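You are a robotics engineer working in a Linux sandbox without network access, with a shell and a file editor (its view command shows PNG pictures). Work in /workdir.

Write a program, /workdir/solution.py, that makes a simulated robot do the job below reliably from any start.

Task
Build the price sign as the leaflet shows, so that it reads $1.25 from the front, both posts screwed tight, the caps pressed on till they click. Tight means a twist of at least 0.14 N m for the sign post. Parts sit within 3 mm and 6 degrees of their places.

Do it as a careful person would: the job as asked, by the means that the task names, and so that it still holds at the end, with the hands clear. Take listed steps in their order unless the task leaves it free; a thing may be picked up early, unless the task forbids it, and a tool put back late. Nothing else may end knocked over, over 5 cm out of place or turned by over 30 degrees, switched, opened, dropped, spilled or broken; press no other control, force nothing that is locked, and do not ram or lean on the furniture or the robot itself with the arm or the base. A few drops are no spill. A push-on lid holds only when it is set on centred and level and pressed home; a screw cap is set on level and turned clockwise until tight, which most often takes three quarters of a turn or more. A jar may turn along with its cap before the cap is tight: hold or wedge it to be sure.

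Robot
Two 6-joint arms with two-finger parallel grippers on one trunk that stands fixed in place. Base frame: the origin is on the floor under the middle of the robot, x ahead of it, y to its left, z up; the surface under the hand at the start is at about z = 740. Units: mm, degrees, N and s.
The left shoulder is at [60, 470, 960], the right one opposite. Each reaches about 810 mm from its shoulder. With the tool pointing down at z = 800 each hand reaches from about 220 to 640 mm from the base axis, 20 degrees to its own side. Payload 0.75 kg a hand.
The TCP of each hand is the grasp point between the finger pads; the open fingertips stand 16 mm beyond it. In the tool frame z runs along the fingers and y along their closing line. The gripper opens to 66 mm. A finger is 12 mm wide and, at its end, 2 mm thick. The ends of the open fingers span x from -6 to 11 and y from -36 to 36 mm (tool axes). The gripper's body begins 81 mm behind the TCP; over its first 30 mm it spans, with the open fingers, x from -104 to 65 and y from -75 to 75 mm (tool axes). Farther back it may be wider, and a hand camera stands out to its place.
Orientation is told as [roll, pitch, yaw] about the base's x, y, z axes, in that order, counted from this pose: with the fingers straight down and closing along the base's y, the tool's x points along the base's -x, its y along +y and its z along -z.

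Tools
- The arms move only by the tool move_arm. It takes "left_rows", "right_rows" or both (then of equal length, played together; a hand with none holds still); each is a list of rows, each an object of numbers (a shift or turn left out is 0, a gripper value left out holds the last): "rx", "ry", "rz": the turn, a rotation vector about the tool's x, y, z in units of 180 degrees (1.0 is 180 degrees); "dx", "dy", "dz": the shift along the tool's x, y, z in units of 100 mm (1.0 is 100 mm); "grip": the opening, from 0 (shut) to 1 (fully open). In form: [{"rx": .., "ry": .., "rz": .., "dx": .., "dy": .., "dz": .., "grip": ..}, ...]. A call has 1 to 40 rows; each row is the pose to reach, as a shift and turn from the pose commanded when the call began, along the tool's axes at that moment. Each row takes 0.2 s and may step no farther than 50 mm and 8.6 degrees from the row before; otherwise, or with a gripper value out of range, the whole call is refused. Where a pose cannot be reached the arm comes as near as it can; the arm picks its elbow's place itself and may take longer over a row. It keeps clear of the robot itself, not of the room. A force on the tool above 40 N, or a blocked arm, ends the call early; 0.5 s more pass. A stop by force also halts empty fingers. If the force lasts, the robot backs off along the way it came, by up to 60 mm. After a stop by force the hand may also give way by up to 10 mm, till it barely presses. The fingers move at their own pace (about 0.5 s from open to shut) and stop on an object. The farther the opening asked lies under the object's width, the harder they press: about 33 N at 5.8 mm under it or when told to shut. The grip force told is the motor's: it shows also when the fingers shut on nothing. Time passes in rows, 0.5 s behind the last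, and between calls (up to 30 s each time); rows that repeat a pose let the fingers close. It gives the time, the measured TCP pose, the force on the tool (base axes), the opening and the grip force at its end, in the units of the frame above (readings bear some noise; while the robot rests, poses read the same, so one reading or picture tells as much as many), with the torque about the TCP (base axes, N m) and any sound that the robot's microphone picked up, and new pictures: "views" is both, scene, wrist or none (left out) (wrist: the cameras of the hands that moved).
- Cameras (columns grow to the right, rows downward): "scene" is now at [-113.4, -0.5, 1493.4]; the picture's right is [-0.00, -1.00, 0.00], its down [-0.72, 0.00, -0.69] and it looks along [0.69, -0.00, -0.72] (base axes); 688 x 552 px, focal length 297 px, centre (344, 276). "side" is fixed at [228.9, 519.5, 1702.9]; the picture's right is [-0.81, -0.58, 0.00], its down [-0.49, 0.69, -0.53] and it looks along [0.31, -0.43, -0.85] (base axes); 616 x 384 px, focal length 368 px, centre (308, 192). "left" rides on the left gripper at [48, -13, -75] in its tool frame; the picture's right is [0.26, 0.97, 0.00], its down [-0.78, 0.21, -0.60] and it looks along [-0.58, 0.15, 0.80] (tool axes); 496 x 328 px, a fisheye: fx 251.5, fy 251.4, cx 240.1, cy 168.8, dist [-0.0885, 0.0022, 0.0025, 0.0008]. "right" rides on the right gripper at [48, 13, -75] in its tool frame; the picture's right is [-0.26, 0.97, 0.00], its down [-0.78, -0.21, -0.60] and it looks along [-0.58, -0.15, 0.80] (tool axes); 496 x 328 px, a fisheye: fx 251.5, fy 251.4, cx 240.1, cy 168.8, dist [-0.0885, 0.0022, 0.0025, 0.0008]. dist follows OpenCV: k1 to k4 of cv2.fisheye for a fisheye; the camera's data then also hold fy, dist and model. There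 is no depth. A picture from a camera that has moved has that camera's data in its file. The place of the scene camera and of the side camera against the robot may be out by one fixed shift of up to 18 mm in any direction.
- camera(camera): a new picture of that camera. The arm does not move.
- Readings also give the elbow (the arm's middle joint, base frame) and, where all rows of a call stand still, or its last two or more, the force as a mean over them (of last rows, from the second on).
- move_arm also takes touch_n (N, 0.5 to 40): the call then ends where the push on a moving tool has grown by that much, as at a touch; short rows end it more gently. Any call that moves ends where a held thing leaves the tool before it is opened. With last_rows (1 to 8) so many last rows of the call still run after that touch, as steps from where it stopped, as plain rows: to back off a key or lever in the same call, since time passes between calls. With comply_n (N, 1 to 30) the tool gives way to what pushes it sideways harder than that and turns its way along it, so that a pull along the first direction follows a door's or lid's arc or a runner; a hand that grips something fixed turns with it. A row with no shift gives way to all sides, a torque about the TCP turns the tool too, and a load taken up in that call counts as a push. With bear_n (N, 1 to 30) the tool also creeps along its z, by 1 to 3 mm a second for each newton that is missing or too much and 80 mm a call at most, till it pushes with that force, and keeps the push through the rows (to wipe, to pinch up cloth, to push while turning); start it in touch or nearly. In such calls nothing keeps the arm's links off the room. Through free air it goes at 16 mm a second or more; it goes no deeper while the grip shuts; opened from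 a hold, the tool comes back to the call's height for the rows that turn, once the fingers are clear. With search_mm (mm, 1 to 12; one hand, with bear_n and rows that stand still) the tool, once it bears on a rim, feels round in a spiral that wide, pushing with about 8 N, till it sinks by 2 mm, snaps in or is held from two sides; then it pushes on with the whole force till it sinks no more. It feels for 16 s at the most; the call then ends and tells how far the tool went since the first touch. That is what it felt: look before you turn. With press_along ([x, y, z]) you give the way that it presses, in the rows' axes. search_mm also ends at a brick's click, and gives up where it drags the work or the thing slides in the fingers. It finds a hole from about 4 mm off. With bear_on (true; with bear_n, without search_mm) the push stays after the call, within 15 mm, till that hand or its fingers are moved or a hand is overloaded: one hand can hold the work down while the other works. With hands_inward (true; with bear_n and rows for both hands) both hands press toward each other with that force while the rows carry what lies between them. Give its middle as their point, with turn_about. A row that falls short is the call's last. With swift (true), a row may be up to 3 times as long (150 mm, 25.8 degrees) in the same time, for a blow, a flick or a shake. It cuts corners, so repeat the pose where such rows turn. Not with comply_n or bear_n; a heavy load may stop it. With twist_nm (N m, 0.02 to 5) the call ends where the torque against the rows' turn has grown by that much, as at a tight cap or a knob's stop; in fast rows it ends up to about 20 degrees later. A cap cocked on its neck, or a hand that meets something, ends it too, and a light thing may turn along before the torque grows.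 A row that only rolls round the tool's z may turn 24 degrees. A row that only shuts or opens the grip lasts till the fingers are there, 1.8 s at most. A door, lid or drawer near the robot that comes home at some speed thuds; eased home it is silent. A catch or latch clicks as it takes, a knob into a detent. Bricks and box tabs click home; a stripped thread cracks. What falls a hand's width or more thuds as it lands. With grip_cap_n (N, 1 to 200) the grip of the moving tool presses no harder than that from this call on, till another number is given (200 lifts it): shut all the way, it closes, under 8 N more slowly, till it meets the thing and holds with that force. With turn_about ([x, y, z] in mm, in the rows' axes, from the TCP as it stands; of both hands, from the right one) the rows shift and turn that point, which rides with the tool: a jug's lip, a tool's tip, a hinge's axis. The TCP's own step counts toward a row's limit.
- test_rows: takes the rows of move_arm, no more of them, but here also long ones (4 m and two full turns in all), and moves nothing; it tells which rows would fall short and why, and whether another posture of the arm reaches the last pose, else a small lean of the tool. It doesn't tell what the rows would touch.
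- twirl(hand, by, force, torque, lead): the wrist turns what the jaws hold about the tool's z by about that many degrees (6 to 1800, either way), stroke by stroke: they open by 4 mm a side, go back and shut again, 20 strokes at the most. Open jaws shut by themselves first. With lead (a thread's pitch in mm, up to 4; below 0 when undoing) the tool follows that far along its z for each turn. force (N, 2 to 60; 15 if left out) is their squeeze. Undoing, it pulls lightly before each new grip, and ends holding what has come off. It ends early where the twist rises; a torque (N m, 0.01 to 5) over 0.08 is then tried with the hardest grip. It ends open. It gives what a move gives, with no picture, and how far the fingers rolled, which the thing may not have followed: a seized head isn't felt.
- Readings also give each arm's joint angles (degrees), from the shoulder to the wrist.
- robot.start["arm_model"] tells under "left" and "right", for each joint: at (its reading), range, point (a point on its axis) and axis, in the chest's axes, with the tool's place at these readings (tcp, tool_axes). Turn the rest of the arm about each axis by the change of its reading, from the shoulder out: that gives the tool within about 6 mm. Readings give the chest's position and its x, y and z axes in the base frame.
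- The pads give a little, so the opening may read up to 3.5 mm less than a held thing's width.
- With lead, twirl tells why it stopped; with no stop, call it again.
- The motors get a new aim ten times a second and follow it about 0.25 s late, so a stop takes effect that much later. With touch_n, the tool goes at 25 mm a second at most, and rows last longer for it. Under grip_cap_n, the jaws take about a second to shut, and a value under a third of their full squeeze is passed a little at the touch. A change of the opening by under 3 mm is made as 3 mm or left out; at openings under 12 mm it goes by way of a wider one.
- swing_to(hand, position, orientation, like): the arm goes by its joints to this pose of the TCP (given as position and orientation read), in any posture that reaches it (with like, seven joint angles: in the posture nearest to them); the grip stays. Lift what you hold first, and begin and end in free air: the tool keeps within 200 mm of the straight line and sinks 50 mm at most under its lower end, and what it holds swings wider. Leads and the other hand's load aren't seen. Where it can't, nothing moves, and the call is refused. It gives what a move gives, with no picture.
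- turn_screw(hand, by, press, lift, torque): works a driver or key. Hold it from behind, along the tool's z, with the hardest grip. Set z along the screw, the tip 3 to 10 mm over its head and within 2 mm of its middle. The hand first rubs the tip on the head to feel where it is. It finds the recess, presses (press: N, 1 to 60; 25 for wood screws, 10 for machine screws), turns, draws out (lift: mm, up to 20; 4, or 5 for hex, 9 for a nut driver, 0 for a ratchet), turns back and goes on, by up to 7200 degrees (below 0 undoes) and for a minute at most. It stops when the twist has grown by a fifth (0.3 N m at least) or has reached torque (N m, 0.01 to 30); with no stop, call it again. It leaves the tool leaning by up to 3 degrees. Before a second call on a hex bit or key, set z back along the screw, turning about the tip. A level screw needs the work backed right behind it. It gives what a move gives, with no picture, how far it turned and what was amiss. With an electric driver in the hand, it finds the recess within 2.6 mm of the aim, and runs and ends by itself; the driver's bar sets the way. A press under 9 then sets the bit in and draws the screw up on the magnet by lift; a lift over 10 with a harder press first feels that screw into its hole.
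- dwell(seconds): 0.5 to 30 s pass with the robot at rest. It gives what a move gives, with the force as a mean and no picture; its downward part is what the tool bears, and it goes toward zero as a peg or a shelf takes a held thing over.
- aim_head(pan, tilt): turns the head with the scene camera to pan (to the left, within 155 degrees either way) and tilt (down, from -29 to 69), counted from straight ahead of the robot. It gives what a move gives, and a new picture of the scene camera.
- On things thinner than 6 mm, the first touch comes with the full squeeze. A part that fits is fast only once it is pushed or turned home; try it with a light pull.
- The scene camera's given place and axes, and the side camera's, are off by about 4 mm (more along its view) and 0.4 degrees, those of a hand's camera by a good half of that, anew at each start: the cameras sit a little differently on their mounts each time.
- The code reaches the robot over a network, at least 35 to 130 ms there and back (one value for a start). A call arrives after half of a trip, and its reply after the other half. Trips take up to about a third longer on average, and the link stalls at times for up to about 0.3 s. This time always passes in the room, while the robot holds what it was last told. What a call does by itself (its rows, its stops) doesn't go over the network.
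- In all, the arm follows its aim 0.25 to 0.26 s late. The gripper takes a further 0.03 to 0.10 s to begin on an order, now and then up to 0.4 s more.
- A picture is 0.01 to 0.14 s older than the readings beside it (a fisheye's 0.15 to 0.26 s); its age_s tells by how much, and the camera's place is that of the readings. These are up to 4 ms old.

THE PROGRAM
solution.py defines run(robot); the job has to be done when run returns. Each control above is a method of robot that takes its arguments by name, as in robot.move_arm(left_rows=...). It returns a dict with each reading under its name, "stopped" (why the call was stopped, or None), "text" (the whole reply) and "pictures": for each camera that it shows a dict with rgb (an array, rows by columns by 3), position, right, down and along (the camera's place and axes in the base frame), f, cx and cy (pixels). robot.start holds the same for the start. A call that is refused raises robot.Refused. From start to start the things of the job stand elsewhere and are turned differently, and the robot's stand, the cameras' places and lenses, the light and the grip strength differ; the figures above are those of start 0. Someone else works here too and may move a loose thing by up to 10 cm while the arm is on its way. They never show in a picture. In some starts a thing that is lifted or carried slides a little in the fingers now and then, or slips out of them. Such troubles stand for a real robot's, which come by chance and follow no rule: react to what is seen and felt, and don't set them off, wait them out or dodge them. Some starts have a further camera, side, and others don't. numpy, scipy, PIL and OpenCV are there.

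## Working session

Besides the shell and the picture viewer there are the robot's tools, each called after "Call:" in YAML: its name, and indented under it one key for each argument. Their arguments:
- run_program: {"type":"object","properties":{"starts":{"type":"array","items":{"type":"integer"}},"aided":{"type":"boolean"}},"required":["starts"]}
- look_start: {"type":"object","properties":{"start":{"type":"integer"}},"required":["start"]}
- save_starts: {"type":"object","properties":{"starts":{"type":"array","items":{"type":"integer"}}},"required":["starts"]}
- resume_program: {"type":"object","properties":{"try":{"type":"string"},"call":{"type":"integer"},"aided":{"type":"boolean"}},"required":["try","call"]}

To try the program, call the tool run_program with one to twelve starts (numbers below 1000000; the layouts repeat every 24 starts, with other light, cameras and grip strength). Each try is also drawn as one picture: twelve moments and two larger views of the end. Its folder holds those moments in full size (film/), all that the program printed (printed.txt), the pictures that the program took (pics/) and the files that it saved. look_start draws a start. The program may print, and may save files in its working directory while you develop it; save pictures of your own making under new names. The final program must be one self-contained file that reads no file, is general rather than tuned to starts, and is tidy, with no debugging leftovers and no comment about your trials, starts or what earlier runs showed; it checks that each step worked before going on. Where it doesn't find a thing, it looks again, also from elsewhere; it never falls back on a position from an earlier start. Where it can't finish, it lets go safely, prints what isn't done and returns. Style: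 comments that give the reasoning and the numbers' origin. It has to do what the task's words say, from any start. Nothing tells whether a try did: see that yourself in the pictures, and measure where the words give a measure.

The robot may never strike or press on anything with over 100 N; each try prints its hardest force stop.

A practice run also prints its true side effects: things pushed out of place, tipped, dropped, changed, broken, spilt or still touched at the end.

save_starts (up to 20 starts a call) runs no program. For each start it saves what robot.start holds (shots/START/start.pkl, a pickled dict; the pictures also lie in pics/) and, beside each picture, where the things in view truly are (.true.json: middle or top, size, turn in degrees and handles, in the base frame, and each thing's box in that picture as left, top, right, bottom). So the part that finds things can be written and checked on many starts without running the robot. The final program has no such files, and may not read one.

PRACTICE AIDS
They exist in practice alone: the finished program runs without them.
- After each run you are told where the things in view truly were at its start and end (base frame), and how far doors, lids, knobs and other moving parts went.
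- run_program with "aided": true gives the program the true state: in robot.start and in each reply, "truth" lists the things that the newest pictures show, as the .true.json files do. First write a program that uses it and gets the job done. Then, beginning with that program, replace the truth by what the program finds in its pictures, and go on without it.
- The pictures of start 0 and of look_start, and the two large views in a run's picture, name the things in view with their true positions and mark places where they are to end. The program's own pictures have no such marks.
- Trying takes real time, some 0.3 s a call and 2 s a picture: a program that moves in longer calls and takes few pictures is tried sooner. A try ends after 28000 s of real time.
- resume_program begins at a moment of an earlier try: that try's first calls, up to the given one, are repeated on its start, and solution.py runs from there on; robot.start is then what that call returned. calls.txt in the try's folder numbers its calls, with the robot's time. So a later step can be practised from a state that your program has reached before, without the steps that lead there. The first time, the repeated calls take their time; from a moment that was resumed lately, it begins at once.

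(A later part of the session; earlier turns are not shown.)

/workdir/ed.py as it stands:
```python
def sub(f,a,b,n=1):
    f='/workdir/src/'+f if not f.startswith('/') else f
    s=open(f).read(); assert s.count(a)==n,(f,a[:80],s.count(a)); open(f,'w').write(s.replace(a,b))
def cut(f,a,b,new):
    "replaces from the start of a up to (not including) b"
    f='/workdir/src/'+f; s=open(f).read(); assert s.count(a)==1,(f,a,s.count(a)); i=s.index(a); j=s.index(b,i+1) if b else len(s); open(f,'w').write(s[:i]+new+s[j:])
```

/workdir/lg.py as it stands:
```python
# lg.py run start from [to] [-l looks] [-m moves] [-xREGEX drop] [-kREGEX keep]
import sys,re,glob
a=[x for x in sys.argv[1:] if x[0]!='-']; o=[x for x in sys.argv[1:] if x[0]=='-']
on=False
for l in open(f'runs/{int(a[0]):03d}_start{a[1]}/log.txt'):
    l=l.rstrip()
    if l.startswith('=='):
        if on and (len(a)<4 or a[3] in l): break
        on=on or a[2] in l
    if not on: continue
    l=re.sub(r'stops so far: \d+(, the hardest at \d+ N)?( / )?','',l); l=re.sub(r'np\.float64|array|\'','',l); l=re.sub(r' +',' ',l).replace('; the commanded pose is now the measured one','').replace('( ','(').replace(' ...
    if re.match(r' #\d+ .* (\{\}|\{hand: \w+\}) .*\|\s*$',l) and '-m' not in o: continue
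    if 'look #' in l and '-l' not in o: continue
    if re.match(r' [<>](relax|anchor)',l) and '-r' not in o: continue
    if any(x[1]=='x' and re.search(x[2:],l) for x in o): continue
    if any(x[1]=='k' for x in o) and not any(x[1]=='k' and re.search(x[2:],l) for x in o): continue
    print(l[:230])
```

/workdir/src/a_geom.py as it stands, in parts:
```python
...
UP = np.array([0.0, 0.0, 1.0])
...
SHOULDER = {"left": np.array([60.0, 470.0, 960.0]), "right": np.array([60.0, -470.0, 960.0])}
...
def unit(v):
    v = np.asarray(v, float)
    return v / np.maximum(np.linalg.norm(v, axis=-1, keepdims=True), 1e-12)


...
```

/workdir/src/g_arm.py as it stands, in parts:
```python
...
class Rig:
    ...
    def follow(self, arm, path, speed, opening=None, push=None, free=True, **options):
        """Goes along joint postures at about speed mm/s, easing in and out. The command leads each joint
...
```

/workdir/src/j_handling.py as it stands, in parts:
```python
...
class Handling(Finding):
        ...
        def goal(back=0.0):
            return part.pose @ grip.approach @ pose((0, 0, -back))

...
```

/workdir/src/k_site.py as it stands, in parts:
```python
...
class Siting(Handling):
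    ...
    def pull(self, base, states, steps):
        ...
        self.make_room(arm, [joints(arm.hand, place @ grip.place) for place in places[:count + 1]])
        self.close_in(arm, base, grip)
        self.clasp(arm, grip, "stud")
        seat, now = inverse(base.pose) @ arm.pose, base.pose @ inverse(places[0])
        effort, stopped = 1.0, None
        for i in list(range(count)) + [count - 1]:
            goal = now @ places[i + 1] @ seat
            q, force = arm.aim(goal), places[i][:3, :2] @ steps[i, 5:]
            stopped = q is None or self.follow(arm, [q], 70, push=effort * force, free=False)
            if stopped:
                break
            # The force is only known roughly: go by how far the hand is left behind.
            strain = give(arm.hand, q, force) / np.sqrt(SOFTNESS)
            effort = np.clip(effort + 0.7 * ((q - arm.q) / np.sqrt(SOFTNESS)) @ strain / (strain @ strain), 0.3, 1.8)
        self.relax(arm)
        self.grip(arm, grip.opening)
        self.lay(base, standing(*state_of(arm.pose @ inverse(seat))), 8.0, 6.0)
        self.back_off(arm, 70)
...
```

```bash
cd /workdir && cat > e1.py <<'EOF'
from ed import sub
sub('k_site.py', """            stopped = q is None or self.follow(arm, [q], 70, push=effort * force, free=False)
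""", """            # An arm that pushes away from its shoulder also bears down, which can lock the base; so it lifts a little.
            lift = 0.55 * max(force @ unit((goal[:3, 3] - SHOULDER[arm.hand]) * (1, 1, 0)), 0)
            stopped = q is None or self.follow(arm, [q], 70, push=effort * force + lift * UP, free=False)
""")
EOF
python e1.py && python lg.py 028 205 'left post' -l | cut -c1-200 | sed -n 8,70p
```

```text
DROP at [515.36 195.02 804.77] [-0.31 0.21 0.93]
 <watch #189 t=333.1 (([-102.48, -60.31, 171.63]), ([0.5, 0.29, -0.82]))
!! #189 t=333.1 screwing on the left post: the post has slipped out @ mount_post bring bring check_seat check_hold
 >get_clear #189 t=333.1 []
 look #192 l: base 0.98/133 d1.9
 look #193 r: base 0.97/176 d3.5, cap 1.00/13 d1.6, post 0.87/63 d0.2
 <search #193 t=336.1 (post, False, )
 <search #193 t=336.1 (post, True, est [450.9 283.8 750.3] true@193 [447.0, 288.0, 750.0] yaw -27.0 tilt 95)
 >peer #193 t=336.1 [493.62 224.89 756.38]
 look #196 l: base 0.87/220 d1.4, foot 0.96/44 d0.7, cap 1.00/12 d0.2, cap 0.78/18 d0.2, post 0.70/74 d0.5, post 0.57/89 d0.9
 >take #196 t=356.4 (left, post, ([0., 0., 60.]), 180, -50, est [450.1 283.8 750.4] true@196 [447.0, 288.0, 750.0] yaw -27.0 tilt 95)
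 look #199 l: stand 0.94/117 d0.6, base 0.71/67 d1.0, head 1.00/31 d0.3, foot 0.94/15 d0.2, cap 0.97/30 d0.2, post 0.50/160 d1.3
 look #202 l: stand 0.97/106 d0.8, head 1.00/24 d0.6, cap 1.00/33 d0.1, base 0.64/68 d0.0, post 0.41/161 d1.0
!! #202 t=368.1 screwing on the left post: the post is not where it was @ mount_post fetch_for fetch relocate take close_in confirm
 >get_clear #202 t=368.1 []
 look #205 l: base 0.74/114 d0.7, stand 0.93/138 d0.5, head 1.00/22 d0.8, foot 0.91/29 d0.3, cap 1.00/26 d0.1, post 0.60/130 d3.3
 look #206 r: base 0.95/183 d0.5, cap 1.00/11 d0.3, post 0.91/65 d0.1
 >take #206 t=372.3 (left, post, ([0., 0., 60.]), 0, 58, est [452.7 282. 747.7] true@206 [447.0, 288.0, 750.0] yaw -27.0 tilt 95)
 look #209 l: base 0.78/181 d1.4, stand 0.98/77 d0.8, cap 1.00/29 d1.0, cap 0.97/31 d0.3, post 0.42/180 d1.1
!! #209 t=382.4 screwing on the left post: the post is not where it was @ mount_post fetch_for fetch relocate take close_in confirm
 >get_clear #209 t=382.4 []
 look #211 l: base 0.76/181 d0.9, stand 0.98/79 d0.5, cap 1.00/29 d0.2, cap 1.00/34 d0.2, post 0.42/184 d4.2
 look #212 r: base 0.95/183 d0.5, cap 0.82/11 d0.2, post 0.87/65 d0.1
 >peer #212 t=384.5 [495.9 223.01 754.84]
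 look #215 l: base 0.84/142 d1.2, stand 0.97/186 d0.8, head 0.96/60 d0.6, foot 1.00/26 d0.1, cap 1.00/19 d0.1, post 0.90/73 d0.2, post 0.71/94 d2.5, cap 0.58/19 d0.1
 >take #215 t=393.8 (left, post, ([0., 0., 60.]), 0, 58, est [450.3 282.8 747.9] true@215 [447.0, 288.0, 750.0] yaw -27.0 tilt 95)
 look #218 l: base 0.76/182 d0.6, stand 0.97/76 d0.7, cap 0.97/37 d0.4, cap 0.97/34 d0.2, post 0.42/183 d1.7
!! #218 t=403.1 screwing on the left post: the post is not where it was @ mount_post fetch_for fetch relocate take close_in confirm
 >get_clear #218 t=403.1 []
 look #220 l: base 0.76/190 d0.4, stand 1.00/73 d0.6, cap 0.97/35 d0.1, cap 0.94/34 d0.2, post 0.42/179 d2.1
 look #221 r: base 0.93/178 d0.3, cap 0.83/12 d0.2, post 0.87/65 d0.2
 >peer #221 t=405.3 [494.33 224.85 754.86]
 look #224 l: base 0.82/129 d1.0, stand 0.98/180 d0.3, head 0.97/62 d0.5, foot 1.00/25 d0.1, cap 1.00/17 d0.1, cap 0.80/20 d0.0, post 0.89/56 d0.2, post 0.67/91 d0.3
 >take #224 t=414.6 (left, post, ([0., 0., 60.]), 0, 58, est [450.6 282.7 747.8] true@224 [447.0, 288.0, 750.0] yaw -27.0 tilt 95)
 look #227 l: base 0.76/187 d0.9, stand 0.95/72 d0.5, cap 0.97/34 d0.2, cap 0.97/34 d0.2, post 0.41/182 d1.7
!! #227 t=424.1 screwing on the left post: the post is not where it was @ mount_post fetch_for fetch relocate take close_in confirm
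 >get_clear #227 t=424.1 []
 look #229 l: base 0.76/188 d0.2, stand 0.97/75 d0.4, cap 0.97/35 d0.2, cap 0.97/32 d0.1, post 0.44/178 d1.9
 look #230 r: base 0.93/174 d0.4, cap 0.92/12 d0.1, post 0.84/65 d0.1
 >peer #230 t=426.1 [494.62 224.79 754.9 ]
 look #233 l: base 0.75/105 d0.8, stand 0.86/172 d1.1, head 0.72/73 d0.3, foot 1.00/47 d0.1, cap 0.67/15 d0.1, cap 0.70/20 d0.1, post 0.64/102 d1.1
 >take #233 t=435.0 (left, post, ([0., 0., 60.]), 0, 58, est [450.9 283.9 748.1] true@233 [447.0, 288.0, 750.0] yaw -27.0 tilt 95)
 look #236 l: base 0.75/181 d0.6, stand 0.96/75 d0.3, cap 1.00/30 d0.2, cap 0.97/34 d0.1, post 0.44/183 d0.7
!! #236 t=442.6 screwing on the left post: the post is not where it was @ mount_post fetch_for fetch relocate take close_in confirm
FAILED screwing on the left post
```

```bash
cd /workdir && cat tile.py && python tile.py v/a.png 2 1 0 runs/028_start205/dbg/0196_left.jpg runs/028_start205/dbg/0209_left.jpg runs/028_start200/dbg/0358_left.jpg runs/028_start200/dbg/0379_left.jpg; sed -n '/^def post_shape/,/^$/p;/"post"/p;/fallen/p' src/e_parts.py
```

```text
import sys, cv2, numpy as np
# usage: tile.py out cols scale rot files...
out, cols, sc, rot = sys.argv[1], int(sys.argv[2]), float(sys.argv[3]), int(sys.argv[4])
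ims=[]
for f in sys.argv[5:]:
    im=cv2.imread(f)
    if rot: im=im[::-1,::-1].copy()
    im=cv2.resize(im,None,fx=sc,fy=sc,interpolation=cv2.INTER_CUBIC if sc>1 else cv2.INTER_AREA)
    cv2.putText(im,f.split('/')[-1][:-4],(3,14),0,0.5,(0,255,0),1)
    ims.append(im)
H=max(i.shape[0] for i in ims);W=max(i.shape[1] for i in ims)
ims=[cv2.copyMakeBorder(i,0,H-i.shape[0],0,W-i.shape[1],0) for i in ims]
while len(ims)%cols: ims.append(np.zeros_like(ims[0]))
cv2.imwrite(out,np.vstack([np.hstack(ims[i:i+cols]) for i in range(0,len(ims),cols)]))
ROUND = ("post", "cap")
def post_shape(stuff):
    steps = (13, 0, POST_FOOT), (6.5, POST_FOOT, POST_SHOULDER), (3.95, POST_SHOULDER, POST_TOP)
    return functools.reduce(lambda shape, step: shape.drum(0, 0, *step, stuff), steps, Shape())

    "post": post_shape(CHROME),
    "fallen post": post_shape(SILVER),  # it mirrors the grey ceiling instead of the table
```

View /workdir/v/a.png

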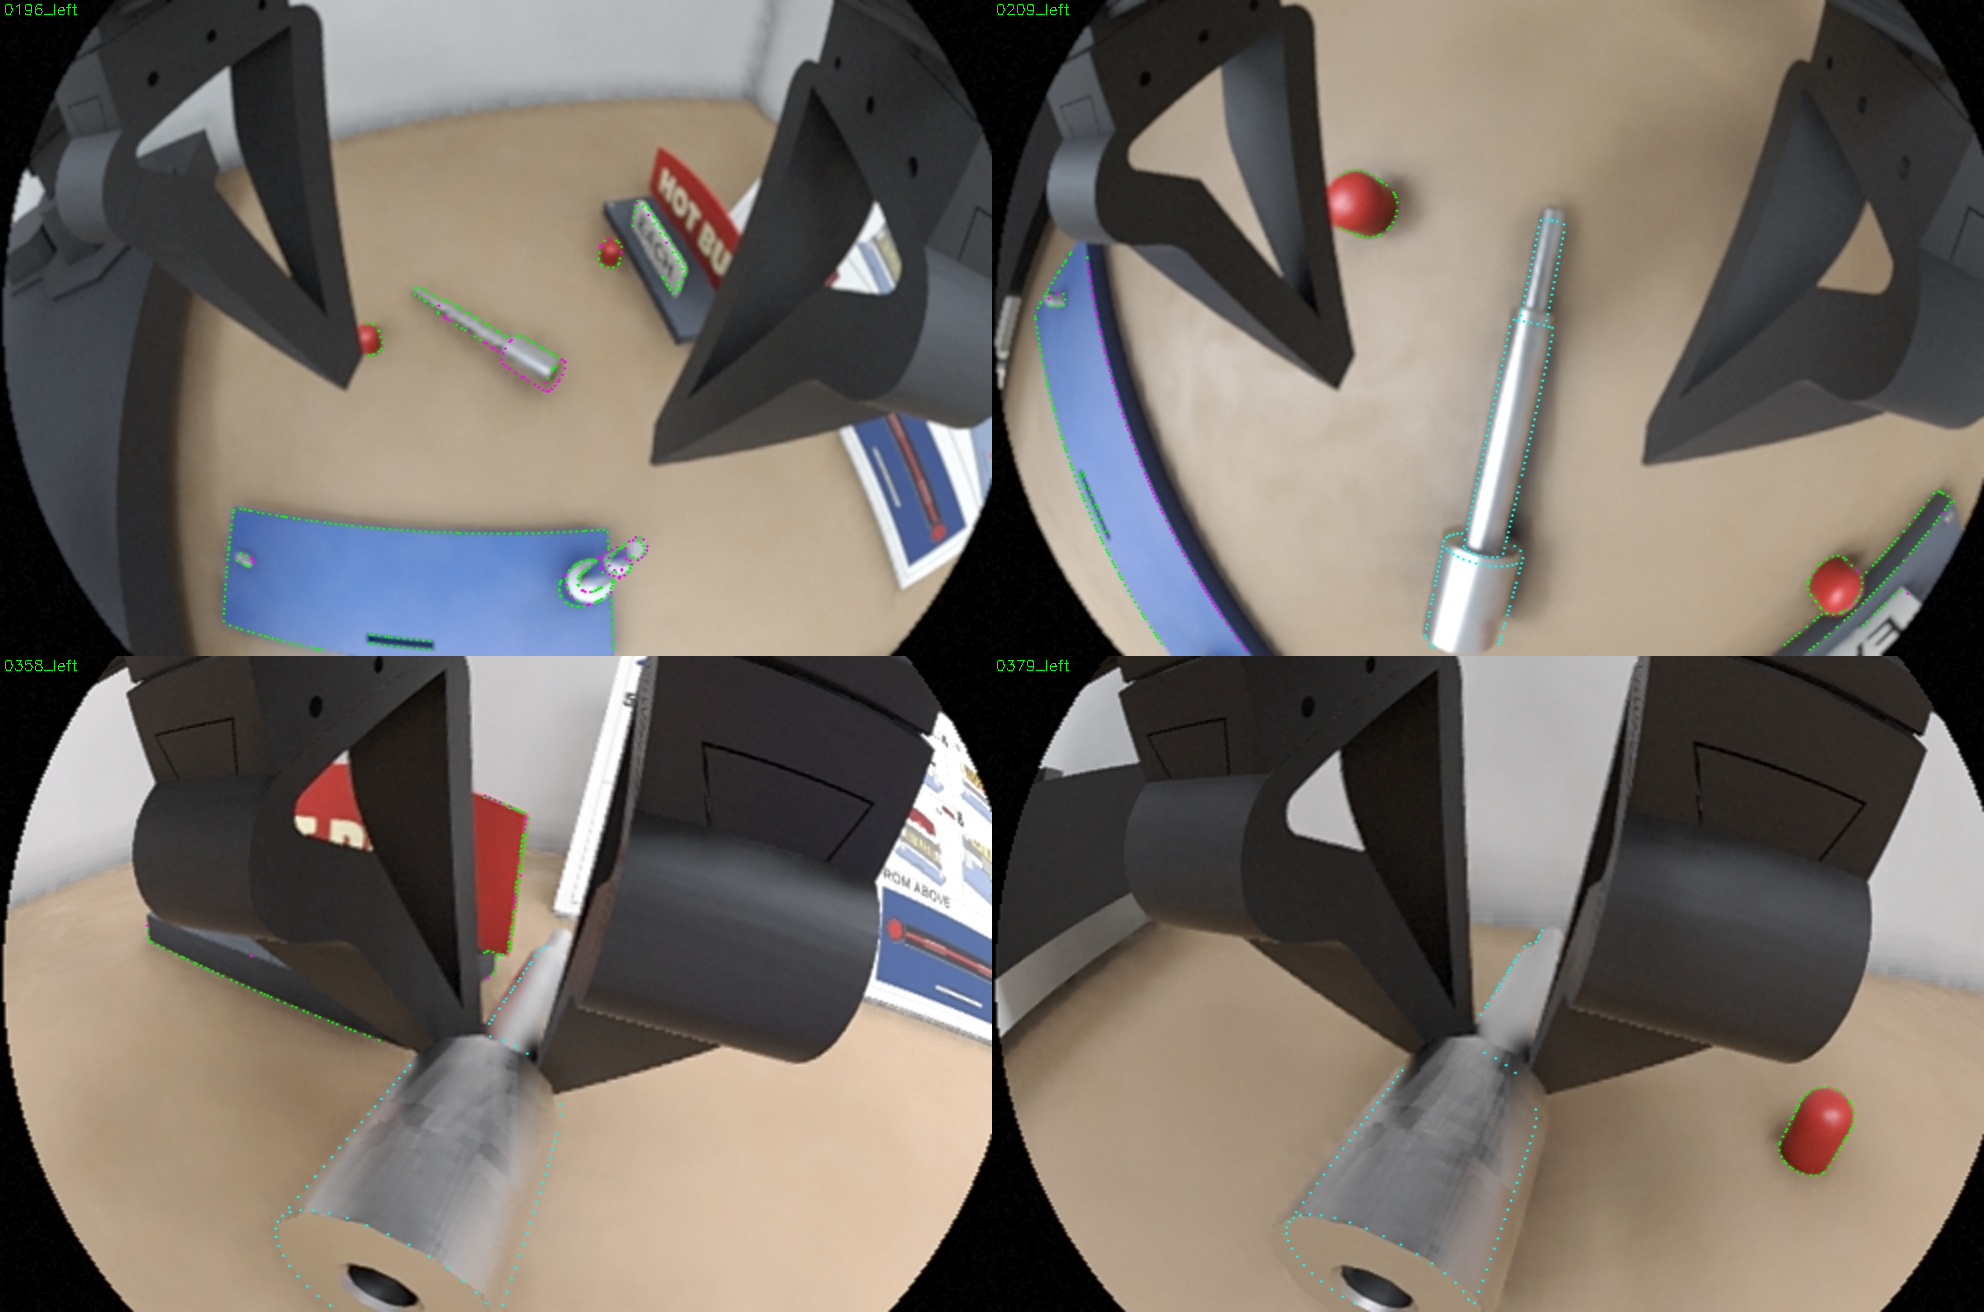

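```bash
cd /workdir && grep -h -E 'look #3[5-9]' runs/028_start200/log.txt | grep -o -E '#[0-9]+ l|post\* [0-9./]+ d[0-9.]+' | paste -sd' ' | cut -c1-900; python lg.py 028 201 'left post' -l | grep -v 'False, )' | cut -c1-180 | sed -n '6,90p'
```

```text
#351 l #358 l post* 0.34/84 d1.4 #361 l post* 0.31/87 d7.3 post* 0.47/48 d11.4 #364 l post* 0.32/85 d6.7 #367 l post* 0.36/87 d4.6 post* 0.37/46 d11.3 #370 l post* 0.36/84 d4.4 #373 l post* 0.47/83 d2.1 post* 0.44/50 d14.3 #376 l post* 0.45/83 d1.9 #379 l post* 0.43/92 d10.9 #382 l post* 0.31/87 d8.6 #385 l post* 0.31/88 d8.7 #388 l post* 0.39/89 d7.3 #391 l post* 0.41/85 d6.4 #394 l post* 0.40/89 d6.3
 look #221 l: base 0.78/118 d0.5, stand 1.00/21 d0.1, head 0.95/28 d0.3, post* 0.82/123 d1.6, post 0.92/54 d0.4, cap 0.47/17 d0.4
 <take #221 t=382.9 (11.8, [0.81 0.09 0.78 -0.30 0.64 0.01])
DROP at [401.74 258.09 798.08] [0.4 -0.02 0.92]
 <watch #228 t=431.0 (([-140.73, -79.14, 132.87]), ([0.66, 0.39, -0.64]))
!! #228 t=431.0 screwing on the left post: the post has slipped out @ mount_post bring bring check_seat check_hold
 >get_clear #228 t=431.0 []
 look #231 l: base 1.00/111 d0.8, cap 0.02/19 d0.1
 look #232 r: base 0.86/92 d0.9, post 0.74/34 d0.3
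 <search #232 t=434.1 (cap, True, est [591.9 315.2 751. ] true@232 [584.0, 321.0, 751.0] yaw -22.0 tilt 0)
 >peer #232 t=434.1 [591.9 315.21 740. ]
 look #235 l: stand 0.94/237 d1.0, base 0.97/59 d0.4, head 0.99/76 d0.0, foot 0.99/43 d0.0, cap 0.72/18 d1.3
 >peer #235 t=451.8 [590.86 314.31 740. ]
 look #238 l: base 0.90/143 d0.5, stand 0.97/278 d0.4, head 0.95/120 d0.2, foot 1.00/56 d0.1, cap 0.82/22 d0.7, post 0.98/87 d0.3, cap 0.56/18 d0.1
 <search #241 t=475.2 (post, True, est [709.6 -14.7 750.1])
 >peer #241 t=475.2 [698.93 -86.69 756.4 ]
 look #244 r: base 0.84/164 d1.4, rack 0.89/532 d0.6, Grail 0.97/64 d0.1, tile 0.99/39 d0.5, tile 0.87/37 d1.1, tile 0.73/44 d0.2, tile 1.00/44 d0.2, tile 0.78/16 d0.2, tile 0.80/3
 >peer #244 t=486.7 [698.91 -86.88 756.4 ]
 >peer #244 t=486.7 [698.91 -86.88 756.4 ]
 >peer #244 t=486.7 [698.91 -86.88 740. ]
 >peer #244 t=486.7 [540. -100. 740.]
 look #247 r: rack 0.88/478 d0.7, Trail 0.90/179 d0.2, Grail 0.97/81 d0.1, tile 0.94/47 d0.5, tile 0.94/42 d1.4, tile 0.93/44 d0.1, tile 0.96/21 d0.1, tile 0.97/46 d0.1, pt 0.83/34
 >peer #247 t=491.6 [540. 100. 740.]
 look #250 l: base 0.94/200 d2.0, stand 0.99/88 d0.3, head 0.95/25 d0.2, Trail 0.94/178 d1.5, foot 0.88/18 d0.0, cap 0.94/16 d0.2, cap 0.71/17 d0.2, post 0.89/98 d0.4
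 >peer #250 t=505.1 [699.01 -86.84 740. ]
 >peer #250 t=505.1 [540. -300. 740.]
 look #253 r: rack 0.87/535 d0.5, Grail 0.98/248 d0.5, tile 0.91/43 d0.1, tile 0.90/42 d0.1, tile 0.93/44 d0.1, tile 0.96/46 d0.2, pt 0.97/36 d0.1, tile 0.63/35 d0.3, tile 0.93/43 
 >peer #253 t=517.6 [360. -100. 740.]
 look #256 l: base 0.90/228 d0.7, Trail 0.91/117 d0.5, post 0.79/98 d0.4
 >peer #256 t=530.3 [360. 100. 740.]
 look #259 l: base 0.94/246 d0.2, Trail 0.98/60 d0.3, post 0.85/80 d0.5
 >peer #259 t=542.1 [360. -300. 740.]
 look #262 r: Grail 0.99/195 d0.4
!! #262 t=554.3 screwing on the left post: the post is not found @ mount_post fetch_for fetch plan ways_to_take
 >get_clear #262 t=554.3 [(post, ([699., -87., 756.]))]
 look #264 l: base 0.96/248 d0.6, Trail 0.93/61 d0.2, post 0.90/84 d0.1
 look #265 r: Grail 0.99/192 d0.2
 <search #268 t=577.3 (post, True, est [709.7 -15.5 750.1])
 >peer #268 t=577.3 [699.43 -87.47 756.4 ]
 look #271 r: base 0.89/167 d1.5, rack 0.89/550 d0.6, Grail 0.95/65 d0.1, tile 0.98/36 d0.2, tile 1.00/36 d2.4, tile 0.71/44 d0.1, tile 1.00/43 d0.1, tile 0.91/18 d0.2, tile 0.78/3
 >peer #271 t=587.4 [699.46 -87.48 740. ]
 >peer #271 t=587.4 [540. -100. 740.]
 look #274 r: rack 0.93/476 d0.6, Trail 0.70/182 d0.3, Grail 0.99/83 d0.1, tile 0.91/44 d0.3, tile 0.98/43 d0.4, tile 0.96/41 d0.0, tile 0.98/18 d0.0, tile 0.99/46 d0.0, pt 0.86/35
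 >peer #274 t=599.0 [540. 100. 740.]
 look #277 l: base 0.93/189 d2.1, stand 0.99/90 d0.3, head 0.94/27 d0.2, Trail 0.98/173 d1.1, foot 0.94/19 d0.0, cap 0.88/16 d0.1, cap 0.82/17 d0.1, post 0.90/92 d0.2
 >peer #277 t=615.6 [699.46 -87.48 740. ]
 >peer #277 t=615.6 [540. -300. 740.]
 look #280 r: rack 0.85/521 d0.5, Grail 0.99/243 d0.3, tile 0.84/42 d0.8, tile 0.93/46 d0.1, tile 0.83/37 d0.1, tile 0.86/42 d0.1, tile 0.98/44 d0.1, pt 0.95/35 d0.0, tile 0.71/40 
 >peer #280 t=628.0 [360. -100. 740.]
 look #283 l: base 0.94/228 d0.8, Trail 0.89/116 d0.3, post 0.90/97 d0.3
 <search #283 t=637.8 (post, True, est [581.3 195.4 750.2] true@283 [574.0, 201.0, 750.0] yaw 161.0 tilt 95)
 >peer #283 t=637.8 [555.95 127.27 756.4 ]
 look #286 l: base 0.84/137 d1.0, stand 1.00/260 d0.9, head 1.00/121 d0.1, foot 0.99/52 d0.1, post 0.98/52 d0.4, cap 0.53/17 d0.1, post 0.44/105 d2.7
 >peer #286 t=648.6 [555.95 127.27 756.4 ]
 look #289 l: base 0.00/135 d4.4, stand 0.94/257 d0.5, head 0.99/87 d0.1, foot 1.00/65 d0.1, cap 0.78/18 d0.1, post 0.48/94 d2.2
 >peer #289 t=653.1 [555.95 127.27 740. ]
 look #292 l: tile 0.74/41 d1.7, tile 0.74/39 d1.7
 <search #292 t=664.1 (base, True, est [356.5 111.8 754.5] true@292 [351.0, 117.0, 755.0] yaw -21.0 tilt 0)
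 >peer #292 t=664.1 [356.52 111.81 740.02]
 look #295 l: base 0.95/257 d0.6, Trail 0.94/123 d1.3, post 0.90/81 d0.4
 >peer #295 t=681.0 [540. 300. 740.]
 look #298 l: base 0.98/98 d0.2, stand 0.90/171 d1.2, head 0.83/49 d0.2, foot 0.97/51 d0.1, cap 1.00/17 d0.3, cap 0.67/18 d0.1
 <search #298 t=695.6 (post, True, est [581.2 196.7 750. ] true@298 [574.0, 201.0, 750.0] yaw 161.0 tilt 95)
 >peer #298 t=695.6 [555.4 128.67 756.21]
 look #301 l: base 0.96/244 d1.9, post 0.87/96 d0.2, post 0.53/77 d0.8
 >take #301 t=705.7 (left, post, ([0., 0., 60.]), 0, 74, est [581.2 196.6 749.5] true@301 [574.0, 201.0, 750.0] yaw 161.0 tilt 95)
 look #304 l: stand 0.95/245 d1.9, head 0.97/40 d0.3, foot 0.94/62 d0.1, cap 0.86/35 d0.7, base 0.66/56 d0.1, post 0.44/171 d3.4
!! #304 t=711.6 screwing on the left post: the post is not where it was @ mount_post fetch_for fetch relocate take close_in confirm
 >get_clear #304 t=711.6 []
 look #306 l: stand 0.95/257 d0.2, head 0.97/39 d0.1, foot 0.94/61 d0.1, cap 0.83/36 d0.2, base 0.66/51 d0.2, post 0.50/174 d3.7
 look #307 r: rack 0.87/522 d0.8, Grail 0.99/245 d0.2, tile 0.93/41 d0.7, tile 0.91/38 d0.1, tile 0.93/41 d0.0, tile 1.00/45 d0.1, pt 0.97/36 d0.1, tile 0.56/38 d0.4, tile 0.90/41 
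 >peer #307 t=713.9 [555.4 128.6 755.93]
 look #310 l: base 0.94/182 d1.8, foot 0.99/23 d0.2, post 0.84/77 d0.2, post 0.51/82 d1.0
 >peer #310 t=721.1 [555.49 128.54 755.99]
 look #313 l: base 0.00/142 d4.6, stand 0.94/260 d1.1, head 0.97/88 d0.1, foot 1.00/63 d0.0, cap 0.55/22 d0.1, post 0.54/95 d2.1
 >peer #313 t=726.0 [555.5 128.47 755.99]
 look #316 l: stand 0.99/264 d0.9, head 1.00/125 d0.3, foot 1.00/51 d0.1, cap 0.40/15 d0.2, post 0.44/100 d3.3
 <search #316 t=734.3 (post, True, est [459.3 64.8 813. ] true@316 [458.0, 84.0, 829.0] yaw -45.0 tilt 0)
 >peer #316 t=734.3 [459.35 64.82 740.01]
 look #319 l: stand 1.00/21 d0.8, head 1.00/17 d0.2, post 0.88/88 d4.6
 <search #322 t=759.7 (base, True, est [356.4 112.6 754.5] true@322 [351.0, 117.0, 755.0] yaw -21.0 tilt 0)
 >peer #322 t=759.7 [356.38 112.62 740. ]
 look #325 l: base 0.97/260 d1.6, cap 0.94/17 d1.0, cap 0.76/17 d0.8, post 0.96/73 d0.2, post 1.00/34 d11.1
 >take #325 t=766.4 (left, post, ([-1., 1.73, 93. ]), 300, 0, est [465.5 76.5 813. ] true@325 [458.0, 84.0, 829.0] yaw -45.0 tilt 0)
 look #328 l: base 0.96/152 d3.1, stand 0.95/182 d1.5, head 0.95/67 d0.1, Trail 0.95/201 d1.1, foot 1.00/36 d0.0, tile 0.83/45 d0.8, tile 0.76/41 d0.2, post 0.89/98 d0.3, tile 0.63
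!! #328 t=771.1 screwing on the left post: the post is not where it was @ mount_post fetch_for fetch take close_in confirm
```

```bash
cd /workdir && python tile.py v/a.png 2 0.8 0 runs/028_start201/dbg/0289_left.jpg runs/028_start201/dbg/0244_right.jpg runs/028_start201/dbg/0286_left.jpg runs/028_start201/dbg/0304_left.jpg; cat src/c_view.py
```

```text
# ---------------------------------------------------------------------------
# Pictures, and fitting shapes to the edges in them.
# ---------------------------------------------------------------------------

GAMMA = 2.2


def ramp(value, low, high):
    return np.clip((value - low) / (high - low), 0.0, 1.0)


def traits(rgb):
    """For each stuff a number that is high on it; ratios, so that the light's strength drops out."""
    r, g, b = rgb[..., 0], rgb[..., 1], rgb[..., 2]
    blue = (b - r) / (b + r + 20)
    dark = -np.log((r + g + b) / 3 + 12)
    red = (r - np.maximum(g, b) - 0.7 * np.maximum(g - b, 0)) / (r + g + 20)  # near 0 on the table's wood
    return np.stack([blue, (np.minimum(r, g) - b) / (g + b + 20), red, dark, np.log(np.minimum(r, b) + 12),
                     0 * r, blue + 0.3 * dark, blue], -1)


class View:
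    """One picture with its lens."""

    def __init__(self, picture):
        self.rgb = np.asarray(picture["rgb"], np.float32)
        self.height, self.width = self.rgb.shape[:2]
        # The lens blurs light, not pixel values, so edges lie true only with the gamma taken out.
        self.light = cv2.GaussianBlur(self.rgb ** GAMMA, (0, 0), 0.6)
        self.f = np.array([picture["f"], picture.get("fy", picture["f"])])
        self.dist = picture.get("dist")
        self.centre = np.array([picture["cx"], picture["cy"]]) - (0.5 if self.dist is None else 0.0)
        u, _, v = np.linalg.svd(np.array([picture["right"], picture["down"], picture["along"]], float).T)
        self.given = pose(picture["position"], u @ v)
        self.likeness = None
        self.usable = np.zeros((self.height, self.width), bool)
        self.usable[3:-3, 3:-3] = True
        if self.dist is not None:
            rows, columns = np.mgrid[:self.height, :self.width]
            self.usable &= np.hypot(columns - self.centre[0], rows - self.centre[1]) < 245  # the image circle

    def _bent(self, angle):
        return angle * np.polyval(np.r_[self.dist[::-1], 1.0], angle * angle)

    def project(self, P):
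        if self.dist is None:
            return P[..., :2] / np.maximum(P[..., 2:], 1e-3) * self.f + self.centre
        radius = np.maximum(length(P[..., :2]), 1e-9)
        angle = np.minimum(np.arctan2(radius, P[..., 2]), 1.5)
        return P[..., :2] * (self._bent(angle) / radius)[..., None] * self.f + self.centre

    def rays(self, pixels):
        d = (np.asarray(pixels, float) - self.centre) / self.f
        if self.dist is None:
            return unit(np.concatenate([d, np.ones_like(d[..., :1])], -1))
        angles = np.linspace(0, 1.5, 600)
        angle = np.interp(length(d), self._bent(angles), angles)[..., None]
        return np.concatenate([unit(d) * np.sin(angle), np.cos(angle)], -1)

    def sees(self, pixels):
        u, v = np.round(pixels).astype(int).T
        inside = (u >= 0) & (u < self.width) & (v >= 0) & (v < self.height)
        return inside & self.usable[np.clip(v, 0, self.height - 1), np.clip(u, 0, self.width - 1)]

    def sample(self, image, pixels):
        pixels = pixels.astype(np.float32)
        return cv2.remap(image, pixels[..., 0], pixels[..., 1], cv2.INTER_LINEAR, borderMode=cv2.BORDER_REPLICATE)


class Outline:
    """The edge samples of one shape as a view should show them, and the edges found across each."""

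    def __init__(self, view, shape, place, hiders=(), spacing=3.0):
        """place and the hiders' places are poses in the camera's frame."""
        self.view = view
        found = shape.seen_from(inverse(place)[:3, 3])
        P = carry(place, found[:, :3])
        pixels = view.project(P)
        keep = (P[:, 2] > 5) & view.sees(pixels)
        for other, where in ((shape, place), *hiders):
            back = inverse(where)
            keep[keep] = ~other.hides(back[:3, 3], carry(back, P[keep]), -0.25 if other is shape else 0.4)
        along = view.project(P + found[:, 3:6] @ place[:3, :3].T * 0.1) - pixels
        keep &= length(along) * 10 * length(P) / view.f[0] > 0.2  # an edge seen end-on has no direction
        # One sample to a cell, as close neighbours tell the same.
        index = np.flatnonzero(keep)
        index = index[np.argsort(found[index, 10], kind="stable")]
        cells = np.floor(pixels[index] / spacing).astype(int)
        index = index[np.unique(cells[:, 0] * 4096 + cells[:, 1], return_index=True)[1]]
        found, P, self.pixels, along = found[index], P[index], pixels[index], unit(along[index])
        normal = np.c_[along[:, 1], -along[:, 0]]
        outward = view.project(P + found[:, 6:9] @ place[:3, :3].T * 0.1) - self.pixels
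        self.normal = normal * np.where(np.sum(normal * outward, 1) < 0, -1, 1)[:, None]
        self.points, self.stuff, self.kind = found[:, :3], found[:, 9].astype(int), found[:, 10].astype(int)
        # Pixels along the normal for each mm and degree that the shape moves in its own axes.
        slope = np.stack([np.sum((view.project(P + axis * 0.1) - self.pixels) * self.normal, 1) * 10
                          for axis in place[:3, :3].T], 1)
        self.slope = np.c_[slope, np.radians(np.cross(self.points, slope))]

    def search(self, reach):
        """For each sample the four likeliest edges within reach pixels: offsets and weights."""
        n, view = len(self.pixels), self.view
        self.offsets, self.weights = np.zeros((n, 4)), np.zeros((n, 4))
        if not n:
            return self
        steps = np.arange(-reach - 3.5, reach + 3.6, 0.5)
        line = self.pixels[:, None] + steps[None, :, None] * self.normal[:, None]
        side = (self.normal[:, ::-1] * (1, -1))[:, None]
        light = sum(view.sample(view.light, line + k * side) for k in (-1.2, 0, 1.2)) / 3
        # A fallen post shades off into its own shadow, so only its hue has an edge.
        light = np.where(self.stuff[:, None, None] == SILVER, 255 ** GAMMA * unit(light), light)

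        def at(values, by):
            """The values so many pixels outward of each place that is tried for the edge."""
            return values[:, 6 + round(2 * by):len(steps) - 6 + round(2 * by)]

        before, middle, after = (length(at(light, by + 0.5) - at(light, by - 0.5)) for by in (-0.5, 0, 0.5))
        colour = light ** (1 / GAMMA)
        contrast = length(at(colour, 0.5) - at(colour, -0.5)) / np.sqrt(3)
        curve = np.minimum(before - 2 * middle + after, -1e-6)
        offsets = steps[6:-6] + np.clip((before - after) / (4 * curve), -0.25, 0.25)
        weights = ramp(contrast / np.sqrt((at(colour, -1.5) + at(colour, 1.5)).mean(2) / 2 + 25), 0.12, 0.7)
        weights *= (middle >= before) & (middle > after) & view.sees(at(line, 0).reshape(-1, 2)).reshape(n, -1)
        # A bright background washes the colour out of a rim, so the stuff may show only farther in.
        trait = traits(colour)
        weights *= np.maximum(self._agreement(at(trait, -1.5), at(trait, 1.5)),
                              self._agreement(at(trait, -3), at(trait, 1.5)) * 0.6 * (self.kind == 0)[:, None])
        best = np.argsort(-weights, axis=1)[:, :4]
        self.offsets, self.weights = np.take_along_axis(offsets, best, 1), np.take_along_axis(weights, best, 1)
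        return self

    def found(self):
        """The share of the samples that lie on an edge. Creases, which the light may hide, count less;
        a long thing that fits but for its ends lies elsewhere."""
        counts = np.where(self.kind == 0, 1.0, 0.2)
        hit = ramp((self.weights * (np.abs(self.offsets) < 1.0)).max(1), 0.05, 0.25)
        share, ends = hit @ counts / max(counts.sum(), 1.0), counts * (unit(self.slope[:, :3])[:, 0] ** 2 > 0.4)
        return float(min(share, hit @ ends / ends.sum() + 0.25) if ends.sum() > 8 else share)

    def _agreement(self, inside, outside):
        """How well the traits on both sides of an edge suit the sample's stuff and kind."""
        stuff, kind = self.stuff[:, None], self.kind[:, None]
        own_in, own_out = (np.take_along_axis(t, stuff[..., None], 2)[..., 0] for t in (inside, outside))
        # Per stuff: the trait's value from which it is that stuff, and its drop at a clear outline.
        start = np.array([0.0, 0.25, 0.06, -5.0, 4.0, -9.0, -1.75, -0.25])[stuff]
        width = np.array([0.12, 0.15, 0.08, 0.35, 0.4, 1.0, 0.12, 0.12])[stuff]
        drop = np.array([0.12, 0.15, 0.1, 0.25, 0.2, 1.0, 0.1, 0.07])[stuff]
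        is_in, is_out = ramp(own_in, start, start + width), ramp(own_out, start, start + width)
        outline = np.where(stuff == CHROME, 0.7, is_in * (0.15 + 0.85 * ramp(own_in - own_out, 0.2 * drop, drop)))
        crease = 0.5 * is_in * is_out
        hole = is_in * ramp(outside[..., DARK] - inside[..., DARK], 0.05, 0.25)
        return np.choose(kind, [outline, crease, hole])


CLUTTER = 0.08  # the weight of "no edge of mine is here"
EDGE_NOISE = 0.9  # pixels; about twice an edge's scatter, as neighbouring samples err alike


def edge_likelihood(offsets, weights, moved, sigma):
    return weights * np.exp(-0.5 * ((offsets - moved[..., None]) / sigma) ** 2)


def settle(slope, offsets, weights, mean, spread, start, sigmas, noise):
    """Expectation-maximisation: the step x, drawn from (mean, spread), that puts the samples on edges.
    Gives x, its covariance and a score."""
    x, prior = start, np.linalg.inv(spread)
    for sigma in sigmas:
        like = edge_likelihood(offsets, weights, slope @ x, sigma)
        share = like / (CLUTTER + like.sum(1, keepdims=True)) / max(noise, sigma) ** 2
        firmness = prior + (slope * share.sum(1)[:, None]).T @ slope
        x = np.linalg.solve(firmness, prior @ mean + slope.T @ (share * offsets).sum(1))
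    like = edge_likelihood(offsets, weights, slope @ x, sigmas[-1])
    # Neighbouring samples are not independent, so the evidence is counted at a third.
    score = np.log1p(like.sum(1) / CLUTTER).sum() / 3 - 0.5 * (x - mean) @ prior @ (x - mean)
    return x, np.linalg.inv(firmness), score


def best_start(slope, offsets, weights, mean, spread, noise, tries=2500):
    """The best of many random steps from the prior, each of the most promising ones settled first."""
    rng = np.random.default_rng(0)
    steps = rng.standard_normal((tries, len(spread))) * rng.uniform(0.3, 1.3, (tries, 1))
    root = np.linalg.cholesky(spread)
    steps[0] = np.linalg.solve(root, -mean)
    penalty = 0.5 * np.sum(steps ** 2, 1)
    steps = mean + steps @ root.T
    few = rng.permutation(len(slope))[:160]
    like = edge_likelihood(offsets[few], weights[few], steps @ slope[few].T, 2.5).sum(2)
    scores = np.log1p(like / CLUTTER).sum(1) / 3 - penalty
    results = [settle(slope, offsets, weights, mean, spread, steps[i], (3, 2.5, 2, 1.5, 1.2, 1, 0.8, 0.8), noise)
               for i in {0, *np.argsort(-scores)[:12]}]
    return max(results, key=lambda result: result[2])[0]
```

View /workdir/v/a.png

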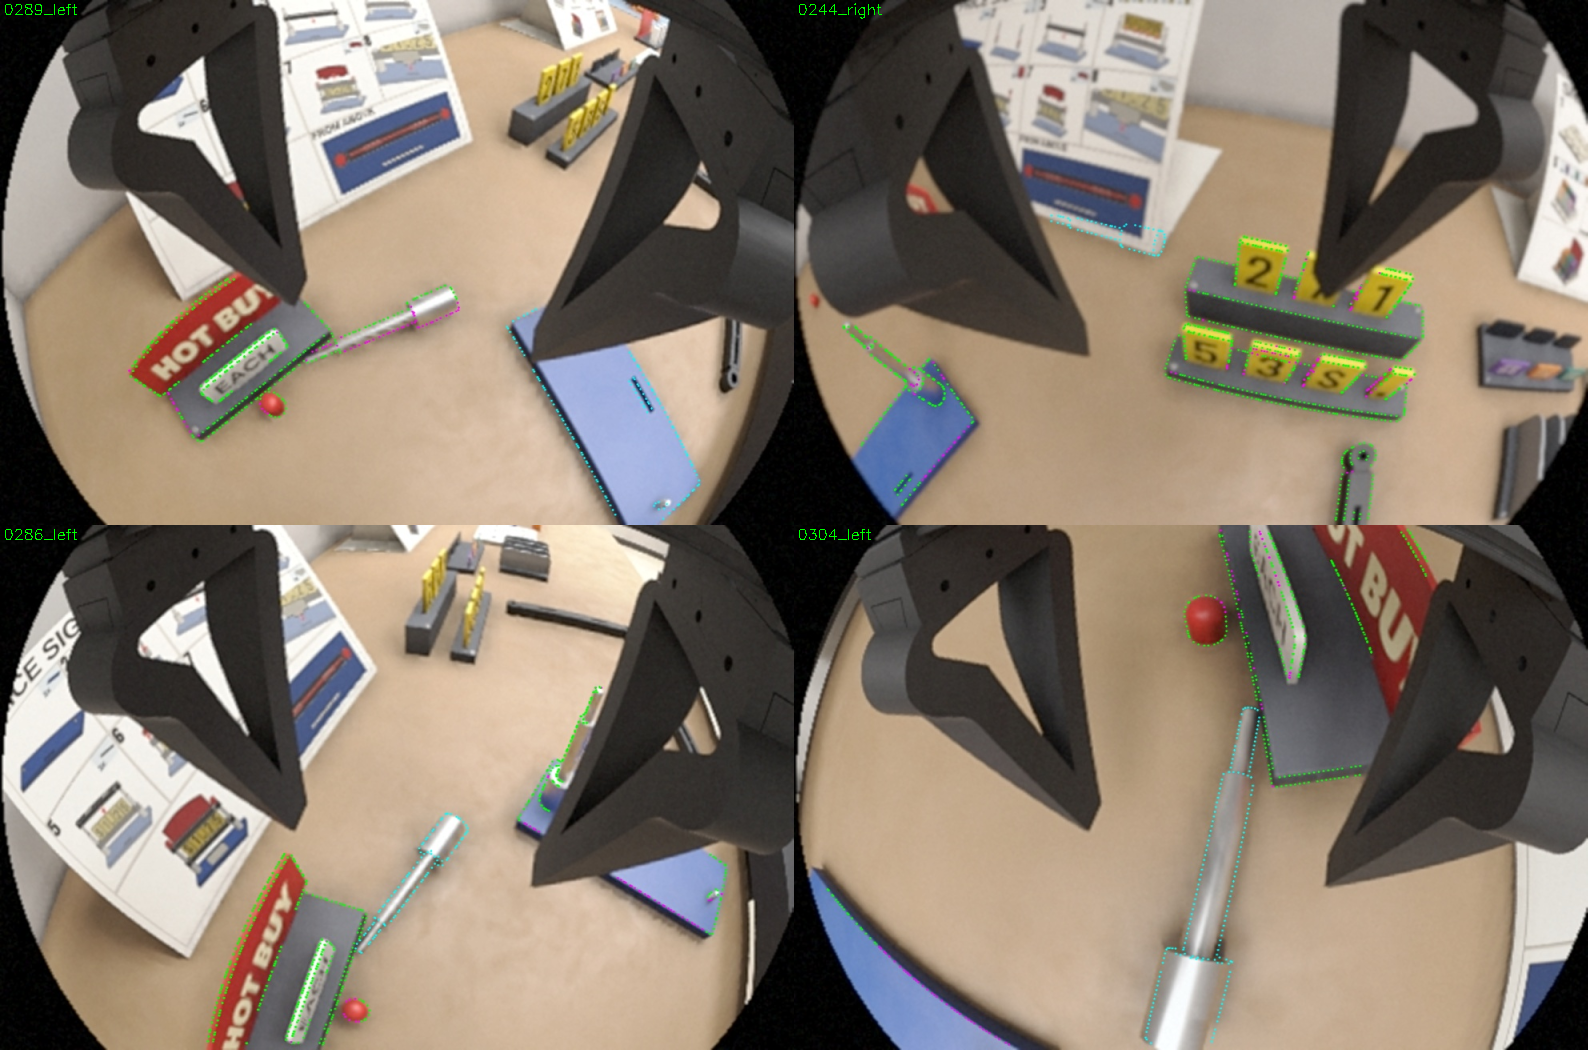

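```bash
cd /workdir && sed -n '/def match/,$p' src/f_belief.py; cat t92.py; grep -h -c ' 0\.00/' runs/02[348]_*/log.txt | paste -sd' '; grep -H -o -E 'look #[0-9]+ [lr]:|[A-Za-z]+\*? 0\.00/[0-9]+ d[0-9.]+' runs/02[348]_*/log.txt | grep -v look | sed -E 's/.*log.txt://; s/ 0.00.*//' | sort | uniq -c
```

```text
    def match(self, view, camera, body, hiders, slack=0.0, shape=None, trueness=0.1):
        """Fits a body's edges to a picture, allowing for the further covariance slack. The shape is true to
        so many mm, which no number of pictures improves. Gives None if too little of it is in view."""
        shape, back = shape or body.shape, inverse(camera.pose)
        place = start = back @ body.pose
        hiders = [(solid, back @ where) for solid, where in hiders]
        outline = Outline(view, shape, place, hiders)
        fewest = 9 if body.kind == "cap" else 14
        if len(outline.pixels) < fewest:
            return None
        prior = self.doubt(body, camera) + slack + np.diag(sigmas(trueness, 0.8 * trueness) ** 2)
        wander = np.sqrt(np.sum(outline.slope @ prior * outline.slope, 1))
        widest = int(np.clip(3 * np.percentile(wander, 90) + 2, 4, 60))
        for reach in [widest] * (1 + (widest > 16)) + [10] * (widest > 10) + [4, 3]:
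            moved = gap(start, place)
            outline = Outline(view, shape, place, hiders).search(reach)
            if len(outline.pixels) < fewest - 3:
                return None
            data = outline.slope, outline.offsets, outline.weights
            first = best_start(*data, -moved, prior, EDGE_NOISE) if reach > 4 else np.zeros(6)
            step, after, _ = settle(*data, -moved, prior, first, (2, 1.4, 1, 0.8, 0.8), EDGE_NOISE)
            place = place @ nudge(step)
        outline, moved = Outline(view, shape, place, hiders).search(3), gap(start, place)
        believable = moved @ np.linalg.solve(prior, moved) < 7 ** 2
        return Match(outline.found() * believable, outline, widest, moved, prior, after, slack)

    def accept(self, match, camera, body):
        self.loosen(body, match.slack)
        gain = self.spread @ self.slope(body, camera).T @ np.linalg.inv(match.prior)
        self.spread -= gain @ (match.prior - match.after) @ gain.T
        self.spread = (self.spread + self.spread.T) / 2
        self.correct(gain @ match.moved)


# replays pictures of held parts: python t92.py run start n n ...
from jb import *
def replay(run,start,ns):
    pics={}
    for name,kw,r,k in stream(f'/workdir/runs/{run:03d}_start{start}'):
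        if name=='camera' and k in ns: pics[k]=r['pictures']
        if name=='note' and kw=='before' and r[0] in ns:
            class U(pickle.Unpickler):
                def persistent_load(self,k): return globals()[k[1]] if k[0]=='g' else SHAPES[k[1]] if k[0]=='s' else None if k[0]=='r' else []
            J=U(io.BytesIO(zlib.decompress(r[2]))).load(); a=J.arms[r[1]]
            v=View(pic(pics[r[0]][r[1]])); mask_fingers(v,a.camera.place,a.opening)
            yield r[0],J,a,v
        if k>max(ns)+2: break
if __name__=='__main__':
  for n,J,a,v in replay(int(sys.argv[1]),sys.argv[2],[int(x) for x in sys.argv[3:]]):
    held=[x.held for x in J.arms.values() if x.held]
    old=[h.place.copy() for h in held]; t=time.process_time(); out=J.study(v,a.camera)
    for h,o in zip(held,old): print(n,a.hand,h.kind,'%.2f'%out[h].share if h in out else None,gap(o,h.place),'%.1fs'%(time.process_time()-t))
0 0 0 4 0 0 1 0 0 0 0 1 1 0 0 0 0 0 1 1 0 1 0 1 0 2 0 0 0 0 0 0 3 0 1 0
      3 Grail
      2 Trail
      3 base
      2 cap
      3 post
      4 tile
```

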